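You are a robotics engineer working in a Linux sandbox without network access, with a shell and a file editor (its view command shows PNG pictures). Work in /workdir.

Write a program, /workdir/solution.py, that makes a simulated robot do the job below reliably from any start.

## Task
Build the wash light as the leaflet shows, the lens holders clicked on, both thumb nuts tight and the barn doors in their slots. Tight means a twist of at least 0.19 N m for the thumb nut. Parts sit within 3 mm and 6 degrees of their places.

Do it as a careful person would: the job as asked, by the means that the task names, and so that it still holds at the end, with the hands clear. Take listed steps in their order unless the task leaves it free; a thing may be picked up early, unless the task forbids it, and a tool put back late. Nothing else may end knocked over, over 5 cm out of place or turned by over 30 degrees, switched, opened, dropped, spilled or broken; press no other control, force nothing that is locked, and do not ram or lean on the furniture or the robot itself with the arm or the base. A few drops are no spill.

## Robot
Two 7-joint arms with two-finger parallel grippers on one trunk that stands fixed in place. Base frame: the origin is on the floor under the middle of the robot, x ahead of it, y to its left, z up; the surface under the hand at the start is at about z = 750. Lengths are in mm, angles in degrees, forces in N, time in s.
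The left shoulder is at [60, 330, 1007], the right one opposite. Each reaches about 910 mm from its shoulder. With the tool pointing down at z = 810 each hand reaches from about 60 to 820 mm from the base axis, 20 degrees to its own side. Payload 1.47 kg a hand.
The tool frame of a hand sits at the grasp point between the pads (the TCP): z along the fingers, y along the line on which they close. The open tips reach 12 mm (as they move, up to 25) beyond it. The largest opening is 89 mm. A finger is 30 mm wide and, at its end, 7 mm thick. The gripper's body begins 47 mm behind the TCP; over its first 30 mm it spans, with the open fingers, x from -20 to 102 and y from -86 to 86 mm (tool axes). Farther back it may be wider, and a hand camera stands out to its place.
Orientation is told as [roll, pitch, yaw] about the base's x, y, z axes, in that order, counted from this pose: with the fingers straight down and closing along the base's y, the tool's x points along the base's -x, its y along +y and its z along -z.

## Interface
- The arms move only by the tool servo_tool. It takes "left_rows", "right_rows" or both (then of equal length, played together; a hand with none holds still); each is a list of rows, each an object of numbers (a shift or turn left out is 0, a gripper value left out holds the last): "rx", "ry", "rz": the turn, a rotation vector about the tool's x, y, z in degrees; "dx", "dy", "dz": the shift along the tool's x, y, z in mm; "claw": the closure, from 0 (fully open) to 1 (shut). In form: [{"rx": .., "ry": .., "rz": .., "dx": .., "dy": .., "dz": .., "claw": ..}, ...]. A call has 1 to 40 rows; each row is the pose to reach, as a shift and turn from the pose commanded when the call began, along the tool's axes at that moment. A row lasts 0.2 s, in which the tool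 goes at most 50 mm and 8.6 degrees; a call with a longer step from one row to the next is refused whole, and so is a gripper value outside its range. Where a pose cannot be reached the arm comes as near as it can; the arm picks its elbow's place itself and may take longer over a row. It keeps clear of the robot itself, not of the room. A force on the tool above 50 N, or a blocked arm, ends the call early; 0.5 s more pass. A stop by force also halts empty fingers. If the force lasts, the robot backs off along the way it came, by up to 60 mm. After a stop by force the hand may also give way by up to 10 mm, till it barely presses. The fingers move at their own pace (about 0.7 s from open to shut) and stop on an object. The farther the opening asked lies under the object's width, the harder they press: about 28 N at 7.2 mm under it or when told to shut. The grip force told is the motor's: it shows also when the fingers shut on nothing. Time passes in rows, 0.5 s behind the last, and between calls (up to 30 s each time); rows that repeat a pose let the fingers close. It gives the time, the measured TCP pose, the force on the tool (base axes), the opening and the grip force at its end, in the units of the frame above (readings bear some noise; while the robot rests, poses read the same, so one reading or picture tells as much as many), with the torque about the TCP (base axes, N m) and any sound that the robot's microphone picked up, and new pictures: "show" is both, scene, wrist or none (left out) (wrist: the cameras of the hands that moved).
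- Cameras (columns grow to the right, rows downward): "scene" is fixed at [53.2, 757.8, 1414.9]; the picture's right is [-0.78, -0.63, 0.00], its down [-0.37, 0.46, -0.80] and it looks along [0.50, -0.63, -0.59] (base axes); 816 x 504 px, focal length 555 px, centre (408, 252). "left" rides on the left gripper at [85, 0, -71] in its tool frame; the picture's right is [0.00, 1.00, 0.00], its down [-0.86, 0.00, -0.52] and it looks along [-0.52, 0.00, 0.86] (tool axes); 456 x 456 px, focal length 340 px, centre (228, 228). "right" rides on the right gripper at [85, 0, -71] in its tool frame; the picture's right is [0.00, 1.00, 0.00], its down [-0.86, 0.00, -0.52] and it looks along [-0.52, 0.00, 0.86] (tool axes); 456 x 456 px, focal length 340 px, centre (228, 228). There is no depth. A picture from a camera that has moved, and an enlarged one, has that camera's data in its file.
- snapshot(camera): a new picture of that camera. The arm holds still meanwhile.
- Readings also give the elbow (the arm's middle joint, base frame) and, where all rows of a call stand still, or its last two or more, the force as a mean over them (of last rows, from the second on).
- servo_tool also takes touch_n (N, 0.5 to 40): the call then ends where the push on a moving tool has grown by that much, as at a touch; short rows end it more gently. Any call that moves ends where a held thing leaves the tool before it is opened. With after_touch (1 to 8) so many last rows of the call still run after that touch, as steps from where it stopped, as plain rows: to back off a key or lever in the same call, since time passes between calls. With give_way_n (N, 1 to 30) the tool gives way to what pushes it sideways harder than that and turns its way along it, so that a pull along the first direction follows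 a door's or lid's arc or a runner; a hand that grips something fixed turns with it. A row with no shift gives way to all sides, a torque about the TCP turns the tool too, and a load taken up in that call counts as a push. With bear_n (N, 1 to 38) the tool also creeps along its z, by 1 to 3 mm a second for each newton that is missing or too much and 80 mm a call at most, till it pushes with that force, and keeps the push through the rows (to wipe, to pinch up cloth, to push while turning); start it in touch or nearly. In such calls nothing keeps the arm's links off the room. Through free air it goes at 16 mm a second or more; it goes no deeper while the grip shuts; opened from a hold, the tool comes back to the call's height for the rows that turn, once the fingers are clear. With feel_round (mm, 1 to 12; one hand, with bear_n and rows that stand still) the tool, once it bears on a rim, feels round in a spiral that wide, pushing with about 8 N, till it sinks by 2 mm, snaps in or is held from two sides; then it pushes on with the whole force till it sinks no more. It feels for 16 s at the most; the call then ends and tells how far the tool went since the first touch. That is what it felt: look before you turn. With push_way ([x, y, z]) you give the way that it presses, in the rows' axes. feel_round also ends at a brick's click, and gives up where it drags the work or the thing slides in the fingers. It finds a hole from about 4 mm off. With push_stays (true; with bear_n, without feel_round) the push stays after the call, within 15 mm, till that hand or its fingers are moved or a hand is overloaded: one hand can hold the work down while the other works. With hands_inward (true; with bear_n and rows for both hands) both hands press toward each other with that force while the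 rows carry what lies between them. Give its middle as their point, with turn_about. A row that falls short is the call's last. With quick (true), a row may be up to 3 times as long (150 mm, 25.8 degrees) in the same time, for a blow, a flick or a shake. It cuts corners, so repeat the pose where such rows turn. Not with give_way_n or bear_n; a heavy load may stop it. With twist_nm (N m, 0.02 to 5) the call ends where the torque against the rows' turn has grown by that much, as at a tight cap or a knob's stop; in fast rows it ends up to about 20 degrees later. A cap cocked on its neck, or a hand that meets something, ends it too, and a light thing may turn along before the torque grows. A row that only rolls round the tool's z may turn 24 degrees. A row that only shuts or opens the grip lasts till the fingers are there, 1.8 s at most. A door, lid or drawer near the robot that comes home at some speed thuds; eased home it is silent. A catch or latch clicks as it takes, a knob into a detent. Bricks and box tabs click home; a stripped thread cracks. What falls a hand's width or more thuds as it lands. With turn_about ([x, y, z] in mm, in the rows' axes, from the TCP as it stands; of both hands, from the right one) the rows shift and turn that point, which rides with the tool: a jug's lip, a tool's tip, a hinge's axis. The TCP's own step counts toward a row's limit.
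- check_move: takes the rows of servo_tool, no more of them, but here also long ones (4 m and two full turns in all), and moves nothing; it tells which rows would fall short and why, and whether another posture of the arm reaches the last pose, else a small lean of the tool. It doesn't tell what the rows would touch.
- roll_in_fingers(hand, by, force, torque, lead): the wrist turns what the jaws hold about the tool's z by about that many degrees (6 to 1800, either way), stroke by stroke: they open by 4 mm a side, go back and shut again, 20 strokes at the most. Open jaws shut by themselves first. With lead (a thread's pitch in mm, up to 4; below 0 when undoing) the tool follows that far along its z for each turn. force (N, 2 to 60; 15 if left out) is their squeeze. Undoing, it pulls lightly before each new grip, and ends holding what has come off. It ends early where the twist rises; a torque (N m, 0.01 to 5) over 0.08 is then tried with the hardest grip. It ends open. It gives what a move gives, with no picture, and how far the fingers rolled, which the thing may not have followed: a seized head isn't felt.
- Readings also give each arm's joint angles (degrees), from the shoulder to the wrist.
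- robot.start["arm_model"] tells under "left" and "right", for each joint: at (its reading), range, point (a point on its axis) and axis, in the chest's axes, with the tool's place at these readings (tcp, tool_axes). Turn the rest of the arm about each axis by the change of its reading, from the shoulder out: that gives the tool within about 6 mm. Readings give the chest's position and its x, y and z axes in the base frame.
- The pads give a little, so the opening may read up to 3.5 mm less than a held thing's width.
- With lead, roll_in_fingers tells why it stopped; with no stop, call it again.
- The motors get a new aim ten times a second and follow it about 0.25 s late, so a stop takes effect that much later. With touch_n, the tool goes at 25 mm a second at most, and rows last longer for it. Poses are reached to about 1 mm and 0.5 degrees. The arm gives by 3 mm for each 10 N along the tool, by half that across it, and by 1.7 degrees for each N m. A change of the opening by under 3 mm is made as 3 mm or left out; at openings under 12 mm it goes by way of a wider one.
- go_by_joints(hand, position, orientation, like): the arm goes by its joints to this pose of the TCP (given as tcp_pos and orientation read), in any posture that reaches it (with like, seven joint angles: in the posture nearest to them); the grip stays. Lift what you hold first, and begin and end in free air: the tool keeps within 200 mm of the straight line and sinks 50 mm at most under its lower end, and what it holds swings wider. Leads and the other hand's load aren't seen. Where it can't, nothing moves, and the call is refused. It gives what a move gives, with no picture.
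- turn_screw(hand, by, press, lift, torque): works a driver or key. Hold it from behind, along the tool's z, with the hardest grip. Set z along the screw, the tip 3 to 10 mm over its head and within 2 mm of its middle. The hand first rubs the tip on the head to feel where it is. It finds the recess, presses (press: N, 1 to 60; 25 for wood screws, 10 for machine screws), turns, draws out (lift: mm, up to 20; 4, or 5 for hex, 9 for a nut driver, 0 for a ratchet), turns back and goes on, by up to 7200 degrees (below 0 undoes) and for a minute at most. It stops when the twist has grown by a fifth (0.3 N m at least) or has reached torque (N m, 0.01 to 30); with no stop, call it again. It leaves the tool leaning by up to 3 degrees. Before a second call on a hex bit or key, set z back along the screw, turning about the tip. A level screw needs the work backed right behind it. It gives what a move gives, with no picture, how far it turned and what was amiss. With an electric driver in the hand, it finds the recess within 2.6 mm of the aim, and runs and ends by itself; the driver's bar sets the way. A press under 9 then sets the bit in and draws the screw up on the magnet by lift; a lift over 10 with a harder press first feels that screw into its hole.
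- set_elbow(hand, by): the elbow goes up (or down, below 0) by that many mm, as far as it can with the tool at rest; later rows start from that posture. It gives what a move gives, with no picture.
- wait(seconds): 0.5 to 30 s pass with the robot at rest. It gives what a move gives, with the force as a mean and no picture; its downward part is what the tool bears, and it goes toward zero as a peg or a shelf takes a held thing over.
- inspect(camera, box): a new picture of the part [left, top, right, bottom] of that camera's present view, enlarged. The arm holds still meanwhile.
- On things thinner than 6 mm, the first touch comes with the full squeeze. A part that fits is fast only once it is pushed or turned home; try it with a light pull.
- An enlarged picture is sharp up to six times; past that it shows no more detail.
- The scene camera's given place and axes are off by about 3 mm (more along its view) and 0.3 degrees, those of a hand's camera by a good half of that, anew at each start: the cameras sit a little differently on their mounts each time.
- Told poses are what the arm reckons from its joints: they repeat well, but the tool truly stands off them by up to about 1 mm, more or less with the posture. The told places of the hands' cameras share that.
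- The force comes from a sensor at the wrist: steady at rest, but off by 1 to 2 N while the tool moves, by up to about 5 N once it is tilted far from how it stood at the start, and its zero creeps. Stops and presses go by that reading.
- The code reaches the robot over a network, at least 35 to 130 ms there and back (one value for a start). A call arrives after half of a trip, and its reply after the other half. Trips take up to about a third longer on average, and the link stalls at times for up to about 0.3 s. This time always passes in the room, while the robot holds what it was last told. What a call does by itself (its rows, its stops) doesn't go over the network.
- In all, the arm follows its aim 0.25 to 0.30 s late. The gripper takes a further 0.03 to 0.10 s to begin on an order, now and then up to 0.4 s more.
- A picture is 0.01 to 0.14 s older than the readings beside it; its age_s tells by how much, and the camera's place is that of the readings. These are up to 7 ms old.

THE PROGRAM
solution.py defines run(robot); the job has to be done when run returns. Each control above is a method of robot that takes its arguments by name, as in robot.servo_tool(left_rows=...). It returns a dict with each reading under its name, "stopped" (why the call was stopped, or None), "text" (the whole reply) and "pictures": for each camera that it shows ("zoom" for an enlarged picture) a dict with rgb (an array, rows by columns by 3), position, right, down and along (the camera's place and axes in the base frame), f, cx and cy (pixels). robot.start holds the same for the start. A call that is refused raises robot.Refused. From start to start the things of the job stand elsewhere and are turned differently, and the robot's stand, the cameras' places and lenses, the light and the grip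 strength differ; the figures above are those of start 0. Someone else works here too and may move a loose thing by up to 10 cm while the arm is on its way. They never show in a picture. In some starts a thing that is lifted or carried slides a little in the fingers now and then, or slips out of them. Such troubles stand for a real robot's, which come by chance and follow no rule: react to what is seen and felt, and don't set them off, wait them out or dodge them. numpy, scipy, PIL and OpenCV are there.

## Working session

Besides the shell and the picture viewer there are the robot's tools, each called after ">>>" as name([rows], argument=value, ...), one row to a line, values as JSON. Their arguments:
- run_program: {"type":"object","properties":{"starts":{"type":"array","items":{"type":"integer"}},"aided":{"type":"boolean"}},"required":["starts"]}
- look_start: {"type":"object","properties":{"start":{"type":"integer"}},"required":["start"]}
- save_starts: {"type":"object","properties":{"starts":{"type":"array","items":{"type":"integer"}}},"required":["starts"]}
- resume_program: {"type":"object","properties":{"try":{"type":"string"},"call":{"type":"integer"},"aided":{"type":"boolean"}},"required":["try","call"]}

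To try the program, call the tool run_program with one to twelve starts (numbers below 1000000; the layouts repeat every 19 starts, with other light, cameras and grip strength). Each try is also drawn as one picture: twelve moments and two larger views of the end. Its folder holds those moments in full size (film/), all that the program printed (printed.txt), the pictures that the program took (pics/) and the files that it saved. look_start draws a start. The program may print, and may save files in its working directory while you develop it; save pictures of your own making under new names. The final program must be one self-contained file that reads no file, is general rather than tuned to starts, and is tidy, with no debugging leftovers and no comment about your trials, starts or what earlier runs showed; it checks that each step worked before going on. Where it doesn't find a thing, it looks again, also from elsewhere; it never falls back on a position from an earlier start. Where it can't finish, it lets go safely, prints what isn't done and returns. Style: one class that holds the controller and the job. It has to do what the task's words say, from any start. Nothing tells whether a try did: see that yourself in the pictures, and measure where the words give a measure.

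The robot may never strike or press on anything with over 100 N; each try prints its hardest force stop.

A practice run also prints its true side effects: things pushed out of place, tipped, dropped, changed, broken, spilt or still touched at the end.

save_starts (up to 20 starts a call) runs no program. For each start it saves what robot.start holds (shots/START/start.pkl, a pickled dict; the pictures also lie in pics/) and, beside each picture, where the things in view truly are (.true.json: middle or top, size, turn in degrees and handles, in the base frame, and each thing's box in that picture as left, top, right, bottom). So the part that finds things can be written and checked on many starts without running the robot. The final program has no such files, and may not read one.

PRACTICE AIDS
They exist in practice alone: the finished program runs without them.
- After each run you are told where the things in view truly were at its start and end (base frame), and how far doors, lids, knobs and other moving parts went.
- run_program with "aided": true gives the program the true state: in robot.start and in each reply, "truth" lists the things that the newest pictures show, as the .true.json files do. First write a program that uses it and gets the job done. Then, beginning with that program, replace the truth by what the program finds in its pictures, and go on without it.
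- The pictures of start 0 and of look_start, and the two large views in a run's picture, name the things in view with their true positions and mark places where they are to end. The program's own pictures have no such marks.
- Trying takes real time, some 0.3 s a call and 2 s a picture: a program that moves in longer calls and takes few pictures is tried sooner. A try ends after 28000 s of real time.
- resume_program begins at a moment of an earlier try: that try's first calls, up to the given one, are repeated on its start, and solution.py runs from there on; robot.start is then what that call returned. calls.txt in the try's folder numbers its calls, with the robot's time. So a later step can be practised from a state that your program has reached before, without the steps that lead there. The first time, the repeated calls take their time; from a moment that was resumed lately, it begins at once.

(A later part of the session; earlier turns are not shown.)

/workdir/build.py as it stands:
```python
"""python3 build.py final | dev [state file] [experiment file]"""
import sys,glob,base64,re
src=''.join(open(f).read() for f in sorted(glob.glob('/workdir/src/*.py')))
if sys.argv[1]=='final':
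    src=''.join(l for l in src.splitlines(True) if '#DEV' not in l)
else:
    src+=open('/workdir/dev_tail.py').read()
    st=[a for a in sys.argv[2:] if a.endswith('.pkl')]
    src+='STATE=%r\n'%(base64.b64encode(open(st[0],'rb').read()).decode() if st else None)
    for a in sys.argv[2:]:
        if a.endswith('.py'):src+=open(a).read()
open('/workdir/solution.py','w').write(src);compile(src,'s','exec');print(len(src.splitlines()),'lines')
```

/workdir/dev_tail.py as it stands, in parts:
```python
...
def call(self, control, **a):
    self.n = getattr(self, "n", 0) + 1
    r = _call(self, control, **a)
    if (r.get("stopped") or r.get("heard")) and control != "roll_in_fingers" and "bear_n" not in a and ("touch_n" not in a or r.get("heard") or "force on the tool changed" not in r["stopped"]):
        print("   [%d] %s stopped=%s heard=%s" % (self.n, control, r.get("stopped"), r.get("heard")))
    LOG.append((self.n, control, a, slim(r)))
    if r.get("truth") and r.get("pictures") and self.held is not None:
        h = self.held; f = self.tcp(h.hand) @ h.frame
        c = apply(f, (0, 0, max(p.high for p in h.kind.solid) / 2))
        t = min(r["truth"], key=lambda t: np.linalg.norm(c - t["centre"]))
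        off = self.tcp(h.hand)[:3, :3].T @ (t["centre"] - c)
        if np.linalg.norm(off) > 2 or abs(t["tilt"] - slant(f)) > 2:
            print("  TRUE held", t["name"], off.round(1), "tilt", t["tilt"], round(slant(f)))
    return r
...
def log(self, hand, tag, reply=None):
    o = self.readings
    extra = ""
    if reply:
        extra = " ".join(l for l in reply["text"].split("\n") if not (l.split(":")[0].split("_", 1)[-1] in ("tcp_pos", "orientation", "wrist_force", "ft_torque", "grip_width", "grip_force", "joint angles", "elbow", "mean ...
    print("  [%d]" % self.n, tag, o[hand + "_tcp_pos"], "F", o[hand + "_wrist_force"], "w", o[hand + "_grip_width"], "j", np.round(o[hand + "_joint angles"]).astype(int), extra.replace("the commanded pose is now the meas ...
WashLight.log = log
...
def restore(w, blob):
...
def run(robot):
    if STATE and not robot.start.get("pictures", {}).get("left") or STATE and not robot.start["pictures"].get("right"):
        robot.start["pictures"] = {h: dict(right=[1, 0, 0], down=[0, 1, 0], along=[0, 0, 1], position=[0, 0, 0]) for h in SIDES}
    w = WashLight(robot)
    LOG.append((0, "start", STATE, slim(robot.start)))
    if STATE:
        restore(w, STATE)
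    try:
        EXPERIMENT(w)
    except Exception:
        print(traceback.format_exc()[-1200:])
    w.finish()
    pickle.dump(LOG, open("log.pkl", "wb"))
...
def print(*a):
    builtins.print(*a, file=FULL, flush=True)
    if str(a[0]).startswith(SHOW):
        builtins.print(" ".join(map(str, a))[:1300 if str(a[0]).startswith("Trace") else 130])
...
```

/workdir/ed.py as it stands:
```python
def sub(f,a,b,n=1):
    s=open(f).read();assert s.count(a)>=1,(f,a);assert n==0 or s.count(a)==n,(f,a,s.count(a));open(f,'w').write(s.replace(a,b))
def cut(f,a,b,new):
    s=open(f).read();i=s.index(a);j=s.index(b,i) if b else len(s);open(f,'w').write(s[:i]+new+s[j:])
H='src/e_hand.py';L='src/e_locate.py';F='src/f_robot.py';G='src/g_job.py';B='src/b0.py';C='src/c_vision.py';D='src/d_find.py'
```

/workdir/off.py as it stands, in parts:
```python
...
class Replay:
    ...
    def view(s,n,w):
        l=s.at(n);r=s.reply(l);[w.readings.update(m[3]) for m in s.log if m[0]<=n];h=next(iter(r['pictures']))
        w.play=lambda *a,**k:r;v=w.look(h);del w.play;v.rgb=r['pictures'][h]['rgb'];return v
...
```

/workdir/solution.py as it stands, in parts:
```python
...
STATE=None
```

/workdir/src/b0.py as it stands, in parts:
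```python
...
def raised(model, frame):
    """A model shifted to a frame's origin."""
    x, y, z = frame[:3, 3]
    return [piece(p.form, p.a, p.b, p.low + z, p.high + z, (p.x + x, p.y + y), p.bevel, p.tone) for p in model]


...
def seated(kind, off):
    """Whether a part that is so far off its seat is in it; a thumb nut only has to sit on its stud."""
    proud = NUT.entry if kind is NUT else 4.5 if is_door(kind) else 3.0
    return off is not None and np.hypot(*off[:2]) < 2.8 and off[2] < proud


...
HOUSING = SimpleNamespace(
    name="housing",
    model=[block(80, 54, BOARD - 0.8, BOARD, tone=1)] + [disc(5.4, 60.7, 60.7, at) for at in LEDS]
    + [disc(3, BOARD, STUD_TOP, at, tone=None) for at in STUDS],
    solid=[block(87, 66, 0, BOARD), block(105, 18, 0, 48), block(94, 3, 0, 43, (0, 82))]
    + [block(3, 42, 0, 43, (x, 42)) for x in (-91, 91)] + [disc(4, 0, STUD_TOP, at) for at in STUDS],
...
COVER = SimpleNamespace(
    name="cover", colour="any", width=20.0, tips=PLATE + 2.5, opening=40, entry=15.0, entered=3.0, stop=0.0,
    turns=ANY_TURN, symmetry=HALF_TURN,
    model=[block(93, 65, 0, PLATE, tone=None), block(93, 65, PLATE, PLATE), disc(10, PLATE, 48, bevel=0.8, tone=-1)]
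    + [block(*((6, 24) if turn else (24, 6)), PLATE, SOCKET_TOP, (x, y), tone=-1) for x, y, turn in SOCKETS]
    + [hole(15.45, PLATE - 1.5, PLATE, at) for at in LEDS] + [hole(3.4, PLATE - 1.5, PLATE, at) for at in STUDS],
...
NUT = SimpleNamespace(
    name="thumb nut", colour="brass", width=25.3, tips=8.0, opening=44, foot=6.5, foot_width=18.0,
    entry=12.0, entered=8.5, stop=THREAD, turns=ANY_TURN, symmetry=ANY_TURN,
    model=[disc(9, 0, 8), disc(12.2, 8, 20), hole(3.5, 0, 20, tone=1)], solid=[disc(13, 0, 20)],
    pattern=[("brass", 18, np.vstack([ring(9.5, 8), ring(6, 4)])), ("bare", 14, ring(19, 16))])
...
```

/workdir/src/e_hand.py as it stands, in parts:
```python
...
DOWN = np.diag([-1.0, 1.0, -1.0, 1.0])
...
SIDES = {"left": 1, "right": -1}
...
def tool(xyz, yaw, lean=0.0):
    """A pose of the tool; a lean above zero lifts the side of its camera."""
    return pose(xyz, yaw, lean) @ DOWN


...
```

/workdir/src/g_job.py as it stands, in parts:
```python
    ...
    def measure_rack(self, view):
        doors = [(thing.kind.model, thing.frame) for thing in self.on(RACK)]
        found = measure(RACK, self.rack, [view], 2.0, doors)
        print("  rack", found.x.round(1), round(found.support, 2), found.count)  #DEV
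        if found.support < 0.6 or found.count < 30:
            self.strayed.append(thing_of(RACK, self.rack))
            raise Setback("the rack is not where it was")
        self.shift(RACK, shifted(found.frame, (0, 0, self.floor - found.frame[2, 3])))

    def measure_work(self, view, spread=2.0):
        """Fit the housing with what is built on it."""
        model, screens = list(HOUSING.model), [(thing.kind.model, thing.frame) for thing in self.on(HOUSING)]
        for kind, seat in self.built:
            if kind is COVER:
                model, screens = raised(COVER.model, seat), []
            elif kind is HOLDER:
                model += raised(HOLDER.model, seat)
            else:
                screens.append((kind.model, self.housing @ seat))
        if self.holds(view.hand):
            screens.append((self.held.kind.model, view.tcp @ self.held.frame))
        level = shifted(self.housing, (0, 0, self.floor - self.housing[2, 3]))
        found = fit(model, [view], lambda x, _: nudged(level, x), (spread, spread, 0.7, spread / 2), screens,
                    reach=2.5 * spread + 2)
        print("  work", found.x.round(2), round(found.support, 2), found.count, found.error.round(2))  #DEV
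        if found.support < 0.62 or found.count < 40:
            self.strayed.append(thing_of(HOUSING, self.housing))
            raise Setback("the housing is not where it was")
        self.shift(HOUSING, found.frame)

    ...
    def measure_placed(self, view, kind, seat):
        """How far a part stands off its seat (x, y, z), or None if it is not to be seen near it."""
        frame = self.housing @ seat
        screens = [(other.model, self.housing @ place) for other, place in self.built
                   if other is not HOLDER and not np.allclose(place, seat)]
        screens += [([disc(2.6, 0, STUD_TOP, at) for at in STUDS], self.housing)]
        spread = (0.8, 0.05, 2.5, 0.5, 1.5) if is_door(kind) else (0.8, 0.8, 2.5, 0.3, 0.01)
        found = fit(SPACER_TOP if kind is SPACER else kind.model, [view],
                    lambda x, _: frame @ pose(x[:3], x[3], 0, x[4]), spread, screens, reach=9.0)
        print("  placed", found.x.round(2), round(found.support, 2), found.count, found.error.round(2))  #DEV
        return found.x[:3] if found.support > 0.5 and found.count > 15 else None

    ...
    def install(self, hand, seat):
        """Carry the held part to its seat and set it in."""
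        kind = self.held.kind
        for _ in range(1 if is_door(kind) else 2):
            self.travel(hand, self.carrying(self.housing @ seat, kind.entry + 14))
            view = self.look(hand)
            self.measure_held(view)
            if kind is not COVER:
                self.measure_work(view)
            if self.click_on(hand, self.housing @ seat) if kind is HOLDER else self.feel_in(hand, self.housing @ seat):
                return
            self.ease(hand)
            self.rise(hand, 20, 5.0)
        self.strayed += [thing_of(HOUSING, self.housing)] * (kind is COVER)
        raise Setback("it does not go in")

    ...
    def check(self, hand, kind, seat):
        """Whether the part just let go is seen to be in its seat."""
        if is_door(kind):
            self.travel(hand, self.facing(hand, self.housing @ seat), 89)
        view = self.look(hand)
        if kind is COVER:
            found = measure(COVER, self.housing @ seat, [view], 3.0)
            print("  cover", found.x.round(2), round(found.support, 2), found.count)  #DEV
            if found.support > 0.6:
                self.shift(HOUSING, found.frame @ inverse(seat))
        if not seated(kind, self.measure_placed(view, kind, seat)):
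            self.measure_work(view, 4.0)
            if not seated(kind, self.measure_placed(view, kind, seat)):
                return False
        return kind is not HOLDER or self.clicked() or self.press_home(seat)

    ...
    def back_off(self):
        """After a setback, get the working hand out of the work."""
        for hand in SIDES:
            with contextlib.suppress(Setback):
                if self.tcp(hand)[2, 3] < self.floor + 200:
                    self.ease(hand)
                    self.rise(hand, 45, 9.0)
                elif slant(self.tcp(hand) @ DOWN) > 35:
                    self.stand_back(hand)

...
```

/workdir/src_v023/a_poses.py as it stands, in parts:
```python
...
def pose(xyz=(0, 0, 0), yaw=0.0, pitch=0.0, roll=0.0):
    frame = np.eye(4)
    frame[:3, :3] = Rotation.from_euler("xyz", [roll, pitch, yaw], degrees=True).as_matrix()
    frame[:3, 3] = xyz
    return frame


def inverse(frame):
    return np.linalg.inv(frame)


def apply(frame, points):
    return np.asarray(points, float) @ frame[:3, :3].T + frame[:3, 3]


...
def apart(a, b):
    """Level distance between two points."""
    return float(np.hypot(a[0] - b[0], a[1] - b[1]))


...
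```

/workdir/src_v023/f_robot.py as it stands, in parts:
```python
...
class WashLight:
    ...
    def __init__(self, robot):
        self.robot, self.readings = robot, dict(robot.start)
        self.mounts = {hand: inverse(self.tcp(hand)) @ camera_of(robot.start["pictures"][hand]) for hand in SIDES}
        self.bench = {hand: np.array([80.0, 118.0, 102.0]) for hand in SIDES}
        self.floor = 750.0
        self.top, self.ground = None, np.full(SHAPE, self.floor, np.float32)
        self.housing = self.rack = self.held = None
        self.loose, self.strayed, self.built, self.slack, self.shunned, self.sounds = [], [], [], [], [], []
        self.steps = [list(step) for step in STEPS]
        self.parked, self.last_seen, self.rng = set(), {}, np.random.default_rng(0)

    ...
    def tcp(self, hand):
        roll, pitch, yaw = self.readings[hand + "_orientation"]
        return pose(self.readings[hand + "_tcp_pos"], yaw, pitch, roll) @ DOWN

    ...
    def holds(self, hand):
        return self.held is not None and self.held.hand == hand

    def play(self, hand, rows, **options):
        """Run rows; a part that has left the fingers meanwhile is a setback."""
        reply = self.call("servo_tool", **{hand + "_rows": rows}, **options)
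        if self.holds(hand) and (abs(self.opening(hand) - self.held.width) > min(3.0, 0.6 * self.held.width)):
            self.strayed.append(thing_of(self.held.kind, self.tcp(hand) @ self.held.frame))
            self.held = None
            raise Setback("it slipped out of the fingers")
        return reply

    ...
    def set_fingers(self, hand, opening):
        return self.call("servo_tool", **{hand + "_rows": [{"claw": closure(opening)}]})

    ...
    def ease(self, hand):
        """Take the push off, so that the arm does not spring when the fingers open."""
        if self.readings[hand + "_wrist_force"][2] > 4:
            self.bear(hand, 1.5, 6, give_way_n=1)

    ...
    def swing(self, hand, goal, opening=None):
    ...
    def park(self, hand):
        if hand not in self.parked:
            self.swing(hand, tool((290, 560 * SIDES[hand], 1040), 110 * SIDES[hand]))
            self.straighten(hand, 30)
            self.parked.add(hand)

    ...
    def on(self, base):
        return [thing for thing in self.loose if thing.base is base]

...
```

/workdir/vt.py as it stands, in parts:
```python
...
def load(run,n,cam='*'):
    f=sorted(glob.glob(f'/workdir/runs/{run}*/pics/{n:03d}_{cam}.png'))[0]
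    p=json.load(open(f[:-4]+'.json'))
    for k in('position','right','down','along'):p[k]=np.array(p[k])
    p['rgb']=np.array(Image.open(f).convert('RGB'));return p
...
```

```bash
cd /workdir; cat > t29.py <<'E'
from off import *
import sys
for d in sorted(glob.glob('runs/'+sys.argv[1]+'*')):
    run=d[5:];L=pickle.load(open(d+'/log.pkl','rb'))
    hist={}
    cover=None
    for n,c,a,r in L:
        for t in r.get('truth') or []:
            if t['name']=='front cover':cover=pose(t['centre'],t['yaw'])
            if 'door' in t['name'] and abs(t['centre'][2]-875)<3 and cover is not None:
                p=apply(inverse(cover),t['centre']);key=(int(round(p[0]/86)),int(round(p[1]/58)))
                e=(t['tilt'],round(float(np.hypot(*p[:2])-(86 if key[0] else 58)),1))
                if hist.setdefault(key,[])[-1:]!=[e]:hist[key].append(e)
    print(run,hist)
E
python3 t29.py 024; python3 t29.py 016
```

```text
024_start38 {(0, 1): [(3, 2.1), (4, 2.1)], (1, 0): [(2, -0.8)], (0, -1): [(3, 1.2)], (-1, 0): [(0, 0.3)]}
024_start41 {(1, 0): [(5, -2.7)], (0, 1): [(0, 0.1)], (0, -1): [(0, 0.2)], (-1, 0): [(3, 1.3)]}
024_start43 {(-1, 0): [(0, 0.1)], (0, -1): [(0, -0.7)], (0, 1): [(0, -0.0)], (1, 0): [(5, 2.3)]}
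024_start44 {(0, -1): [(0, 0.2)], (1, 0): [(0, -0.0)], (0, 1): [(0, -0.7)], (-1, 0): [(0, -0.5)]}
024_start45 {(0, -1): [(0, -0.0)], (-1, 0): [(3, 1.0)], (0, 1): [(2, 2.0)], (1, 0): [(4, 2.0)]}
024_start46 {(0, -1): [(0, 0.0)], (-1, 0): [(0, 0.0)], (0, 1): [(4, 2.0)], (1, 0): [(0, 1.0)]}
024_start47 {(0, -1): [(0, -0.9)], (0, 1): [(3, -0.9)], (-1, 0): [(0, 0.1)], (1, 0): [(0, -0.8)]}
024_start49 {(1, 0): [(4, 1.6)], (0, 1): [(0, 0.3)], (0, -1): [(5, 2.3)], (-1, 0): [(0, 0.5)]}
016_start34 {(0, 1): [(0, 0.2)], (-1, 0): [(0, -0.3)], (1, 0): [(0, 0.7)], (0, -1): [(0, -0.4)]}
016_start35 {}
016_start36 {(0, 1): [(2, 1.5)], (1, 0): [(0, 0.6)]}
016_start37 {}
016_start39 {(0, 1): [(0, 0.0)], (1, 0): [(0, 0.1)], (0, -1): [(3, 2.0)], (-1, 0): [(0, 1.1)]}
016_start40 {}
016_start49 {(1, 0): [(0, 0.3)], (0, 1): [(3, -1.8)], (-1, 0): [(0, -0.6)], (0, -1): [(0, 0.3)]}
016_start52 {}
```

```bash
cd /workdir; cat > t30.py <<'E'
from off import *
import sys,re
for d in sorted(glob.glob('runs/'+sys.argv[1]+'*')):
    run=d[5:];L=pickle.load(open(d+'/log.pkl','rb'));by={l[0]:l for l in L}
    for n,c,a,r in L:
        if c!='servo_tool':continue
        h=[k for k in a if k.endswith('rows')][0][:-5];prev=by.get(n-1)
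        if prev and prev[3].get(h+'_grip_width',9)<3.5 and 12<r[h+'_grip_width']<16 and r[h+'_tcp_pos'][2]>890:
            p=prev[3];ro,pi,ya=p[h+'_orientation'];T=pose(p[h+'_tcp_pos'],ya,pi,ro)@DOWN
            nxt=next(l for l in L if l[0]>n and l[3].get('truth'))
            t=min((t for t in nxt[3]['truth'] if 'door' in t['name']),key=lambda t:apart(t['centre'],T[:3,3]))
            y=T[:3,1];mv=np.subtract(r[h+'_tcp_pos'],p[h+'_tcp_pos']);up=np.subtract(by[n+1][3][h+'_tcp_pos'],r[h+'_tcp_pos'])
            print(run[-2:],n,h[0],t['name'][:5],'tilt',t['tilt'],'side %.1f'%((t['centre']-T[:3,3])@y),'Fy %.1f Fz %.1f'%(p[h+'_wrist_force']@y,p[h+'_wrist_force'][2]),'roll %.1f pitch %.0f'%(ro,pi),'moved %.1f %.1f up %.1f'%(mv@y,mv[2],up@y),'bear' if 'bear_n' in prev[2] else '',(p['stopped'] or '')[:20],'w',p[h+'_grip_width'])
E
python3 t30.py 024
```

```text
38 315 r long  tilt 3 side -2.2 Fy -0.0 Fz 0.0 roll 0.0 pitch 0 moved 0.0 -0.1 up -0.7  stopped in row 11 (r w 2.1
38 331 r short tilt 2 side 1.0 Fy 0.6 Fz 0.0 roll -0.3 pitch 0 moved 0.0 0.0 up -0.5  stopped in row 11 (r w 2.1
38 347 r long  tilt 3 side 1.6 Fy 0.3 Fz 0.1 roll -0.1 pitch -0 moved 0.0 -0.1 up -0.9  stopped in row 12 (r w 2.1
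38 362 r short tilt 0 side -0.1 Fy 0.3 Fz -0.2 roll -0.1 pitch -0 moved 0.0 0.0 up -0.4  stopped in row 12 (r w 2.1
41 318 r short tilt 5 side 3.5 Fy 0.9 Fz 1.5 roll 0.0 pitch 8 moved 0.3 -1.0 up 0.1   w 1.9
41 362 r long  tilt 0 side 0.1 Fy 0.5 Fz -0.5 roll -0.2 pitch 0 moved -0.1 0.0 up -0.5  stopped in row 12 (r w 1.9
41 378 r long  tilt 0 side 0.5 Fy 0.3 Fz 0.8 roll 0.4 pitch 8 moved 0.6 -2.0 up -0.1   w 1.9
41 395 r short tilt 3 side 1.9 Fy 0.3 Fz -0.3 roll 0.1 pitch 0 moved 0.1 0.0 up 0.6  stopped in row 12 (r w 1.9
43 295 r short tilt 0 side -0.3 Fy -0.4 Fz -0.1 roll 0.1 pitch 16 moved -0.0 -0.1 up 0.3 bear  w 2.2
43 311 r long  tilt 0 side 1.2 Fy 0.7 Fz 0.4 roll 0.0 pitch 8 moved 0.4 -0.1 up -0.6  stopped in row 12 (r w 2.2
43 327 r long  tilt 0 side 0.7 Fy 1.2 Fz 1.7 roll -0.2 pitch 16 moved -0.0 -1.4 up -0.9   w 2.2
43 343 r short tilt 5 side -3.0 Fy -1.2 Fz 3.6 roll 0.2 pitch 0 moved -0.1 -2.0 up -0.7   w 2.2
44 285 r long  tilt 0 side -0.7 Fy 1.0 Fz -0.5 roll 0.0 pitch 16 moved -0.0 -1.3 up -0.4   w 2.1
44 304 l short tilt 0 side -0.6 Fy 0.9 Fz 2.5 roll 0.0 pitch 16 moved 0.0 -1.9 up 0.3   w 2.1
44 323 r long  tilt 0 side -0.1 Fy 0.2 Fz 1.2 roll 0.1 pitch 0 moved -0.0 -2.2 up -0.4   w 2.1
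44 338 r short tilt 0 side -0.3 Fy 2.3 Fz 1.6 roll -0.2 pitch 0 moved 0.1 -1.9 up -0.4   w 2.1
45 331 l long  tilt 0 side -0.8 Fy -1.6 Fz 1.2 roll -0.2 pitch 16 moved -0.0 -0.1 up -0.6  stopped in row 12 (l w 2.1
45 346 l short tilt 3 side -1.0 Fy 0.3 Fz 2.3 roll 0.5 pitch 0 moved -0.0 -1.2 up 0.9   w 2.1
45 363 r long  tilt 2 side 2.1 Fy -0.3 Fz 1.5 roll 0.1 pitch 0 moved -0.0 -1.0 up 0.4   w 2.1
45 380 r short tilt 4 side -1.2 Fy -0.7 Fz -0.2 roll 0.2 pitch 0 moved -0.0 -0.1 up 0.3  stopped in row 11 (r w 2.1
46 296 r long  tilt 0 side 0.1 Fy -1.9 Fz 1.6 roll 0.6 pitch 0 moved -0.0 -1.0 up 1.1   w 1.9
46 311 r short tilt 0 side 0.3 Fy -1.5 Fz 1.9 roll 0.0 pitch 0 moved -0.1 -1.1 up -0.2   w 1.9
46 326 r long  tilt 4 side -2.1 Fy -1.2 Fz 1.8 roll 0.1 pitch 0 moved -0.2 -1.9 up -0.4   w 1.9
46 341 r short tilt 0 side -0.3 Fy -0.4 Fz 2.5 roll -0.2 pitch 0 moved 0.3 -2.4 up 0.3   w 1.9
47 308 r long  tilt 0 side 0.0 Fy -0.2 Fz 2.6 roll -0.2 pitch 0 moved 0.5 -2.1 up -0.6   w 2.0
47 323 r long  tilt 3 side -1.9 Fy 0.1 Fz 1.7 roll -0.1 pitch 0 moved 0.0 -1.6 up -0.5   w 2.0
47 339 r short tilt 0 side -0.8 Fy -0.2 Fz 2.0 roll 0.2 pitch 0 moved -0.0 -1.1 up 1.1   w 2.0
47 354 r short tilt 0 side -1.3 Fy -0.2 Fz 0.4 roll 0.0 pitch 0 moved 0.0 -0.1 up 0.1  stopped in row 12 (r w 2.0
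49 313 l short tilt 4 side -2.1 Fy -0.4 Fz 1.8 roll 0.1 pitch 24 moved 0.1 -1.7 up 0.3   w 2.0
49 329 r long  tilt 0 side 0.2 Fy 0.2 Fz 2.7 roll 0.4 pitch 0 moved 0.1 -2.1 up 0.2   w 2.0
49 345 r long  tilt 5 side 2.8 Fy 0.2 Fz 2.6 roll 0.3 pitch -0 moved -0.3 -2.7 up 0.7   w 2.0
49 360 r short tilt 0 side -0.8 Fy -0.1 Fz -0.1 roll 0.5 pitch -0 moved 0.0 0.0 up -0.2  stopped in row 12 (r w 2.0
```

```bash
cd /workdir; python3 - <<'E'
from ed import *
sub(F,'''        self.ease(hand)
        width, self.held = self.held.width, None
        self.set_fingers(hand, max(width + 8, 14))
''','''        """Let go and rise; the fingers stay so close to a door that it cannot tip in its slot."""
        self.ease(hand)
        width, self.held = self.held.width, None
        self.set_fingers(hand, width + (8 if width > 6 else 3.6))
''')
sub(G,'spread = (0.8, 0.05, 2.5, 0.5, 1.5) if','spread = (0.8, 0.3, 2.5, 0.5, 1.5) if')
sub(G,'if found.support < 0.6 or found.count < 30:','if found.support < 0.45 or found.count < 30:')
sub(G,'''    def measure_work(self, view, spread=2.0):
        """Fit the housing with what is built on it."""
        model, screens = list(HOUSING.model), [(thing.kind.model, thing.frame) for thing in self.on(HOUSING)]
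        for kind, seat in self.built:
            if kind is COVER:
                model, screens = raised(COVER.model, seat), []
''','''    def measure_work(self, view, spread=2.0, more=()):
        """Fit the housing with what is built on it, and with more parts in their seats if given."""
        model, screens = list(HOUSING.model), []
        for kind, seat in [*self.built, *more]:
            if kind is COVER:
                model, screens = raised(COVER.model, seat), []
''')
sub(G,'''        if self.holds(view.hand):
            screens.append((self.held''','''        screens += [(thing.kind.model, thing.frame) for thing in self.on(HOUSING)]
        if self.holds(view.hand):
            screens.append((self.held''')
sub(G,'''            self.measure_work(view, 4.0)
            if not seated(kind, self.measure_placed(view, kind, seat)):''','''            self.measure_work(view, 4.0, [(kind, seat)])
            if not seated(kind, self.measure_placed(view, kind, seat)):''')
sub(F,'''        self.bench = {hand: np.array''','''        self.homes = {hand: self.tcp(hand) for hand in SIDES}
        self.bench = {hand: np.array''')
sub(G,'''                for hand in SIDES:
                    self.park(hand)
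''','''                for hand in sorted(SIDES, key=lambda name: name in self.parked):
                    self.swing(hand, self.homes[hand])
''')
sub('dev_tail.py','''    if STATE:
        restore(w, STATE)
''','''    if STATE:
        restore(w, STATE)
        w.homes = {"left": tool((363, 147, 1100), 0), "right": tool((375, -113, 1100), 0)}
''')
E
python3 - <<'E'
import pickle,glob
for f in sorted(glob.glob('/workdir/shots/*/start.pkl'))[:40]:
    s=pickle.load(open(f,'rb'));print(f.split('/')[-2],s['left_tcp_pos'],s['left_orientation'],s['right_tcp_pos'],s['right_orientation'])
E
```

```text
0 [363.3, 146.6, 1099.9] [0.0, 0.0, 0.1] [375.0, -112.8, 1101.7] [0.0, 0.0, 0.0]
1 [384.0, 77.9, 1094.3] [-0.1, 0.0, 0.3] [397.0, -238.5, 1098.9] [0.0, 0.0, 0.1]
10 [362.3, 148.6, 1087.1] [0.0, 0.0, -0.1] [346.2, -183.5, 1103.0] [0.0, 0.0, -0.1]
11 [372.9, 120.0, 1074.1] [0.1, 0.0, 0.0] [420.7, -193.7, 1063.4] [-0.1, -0.1, 0.0]
12 [377.0, 105.9, 1093.3] [0.0, 0.0, 0.1] [405.1, -223.5, 1036.1] [-0.1, 0.0, 0.0]
13 [378.6, 100.5, 1097.0] [0.0, 0.0, 0.1] [421.8, -190.8, 1051.1] [0.1, 0.0, 0.0]
14 [436.6, 152.0, 1033.6] [0.2, 0.0, -0.1] [425.2, -184.3, 1058.4] [0.0, -0.1, -0.1]
15 [414.9, 203.6, 1065.9] [-0.1, -0.2, 0.1] [457.4, -659.8, 1106.7] [0.0, 0.0, 0.0]
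16 [390.5, 28.9, 1092.9] [0.0, 0.0, 0.0] [471.8, -368.1, 1041.4] [0.0, 0.0, 0.0]
17 [413.3, 208.0, 1089.4] [0.1, 0.0, 0.1] [368.9, -130.1, 1072.5] [-0.1, 0.0, 0.2]
18 [443.2, 133.6, 1023.6] [0.0, 0.0, 0.0] [387.7, -253.0, 1112.7] [-0.1, 0.1, -0.1]
2 [406.0, 222.3, 1042.0] [0.0, 0.1, 0.1] [346.2, -183.5, 1115.0] [0.1, 0.0, 0.1]
3 [409.8, 215.6, 1083.4] [-0.2, -0.1, 0.0] [425.5, -180.9, 1054.8] [-0.1, 0.0, 0.1]
4 [407.5, 220.0, 1037.8] [0.0, -0.1, 0.1] [376.7, -107.5, 1101.1] [0.0, -0.1, 0.0]
5 [391.0, 26.1, 1092.0] [0.0, 0.0, 0.1] [382.4, -260.2, 1073.5] [0.0, 0.0, 0.0]
6 [394.1, 243.4, 1089.7] [0.0, 0.0, 0.0] [437.7, -149.5, 1026.6] [-0.1, 0.0, 0.0]
7 [396.3, 239.9, 1080.3] [0.1, -0.2, 0.1] [380.8, -91.3, 1089.0] [0.0, 0.0, 0.0]
8 [451.4, 100.4, 1034.7] [0.0, 0.0, 0.0] [405.1, -223.8, 1095.6] [0.0, 0.0, 0.0]
9 [384.2, 76.7, 1082.3] [0.0, -0.1, 0.0] [385.2, -256.6, 1119.2] [0.0, 0.0, 0.0]
```

```bash
cd /workdir; python3 - <<'E'
from ed import *
sub(F,'''        self.homes = {hand: self.tcp(hand) for hand in SIDES}
''','')
sub(G,'self.swing(hand, self.homes[hand])','self.swing(hand, tool((300, 170 * SIDES[hand], 1100), 10 * SIDES[hand]))')
sub('dev_tail.py','''        w.homes = {"left": tool((363, 147, 1100), 0), "right": tool((375, -113, 1100), 0)}
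''','')
sub('dev_tail.py','''    if r.get("truth") and r.get("pictures") and self.held is not None:''','''    if r.get("truth") and r.get("pictures") and self.held is not None and self.held.kind is not NUT:''')
E
python3 build.py dev
```

```text
2008 lines
```

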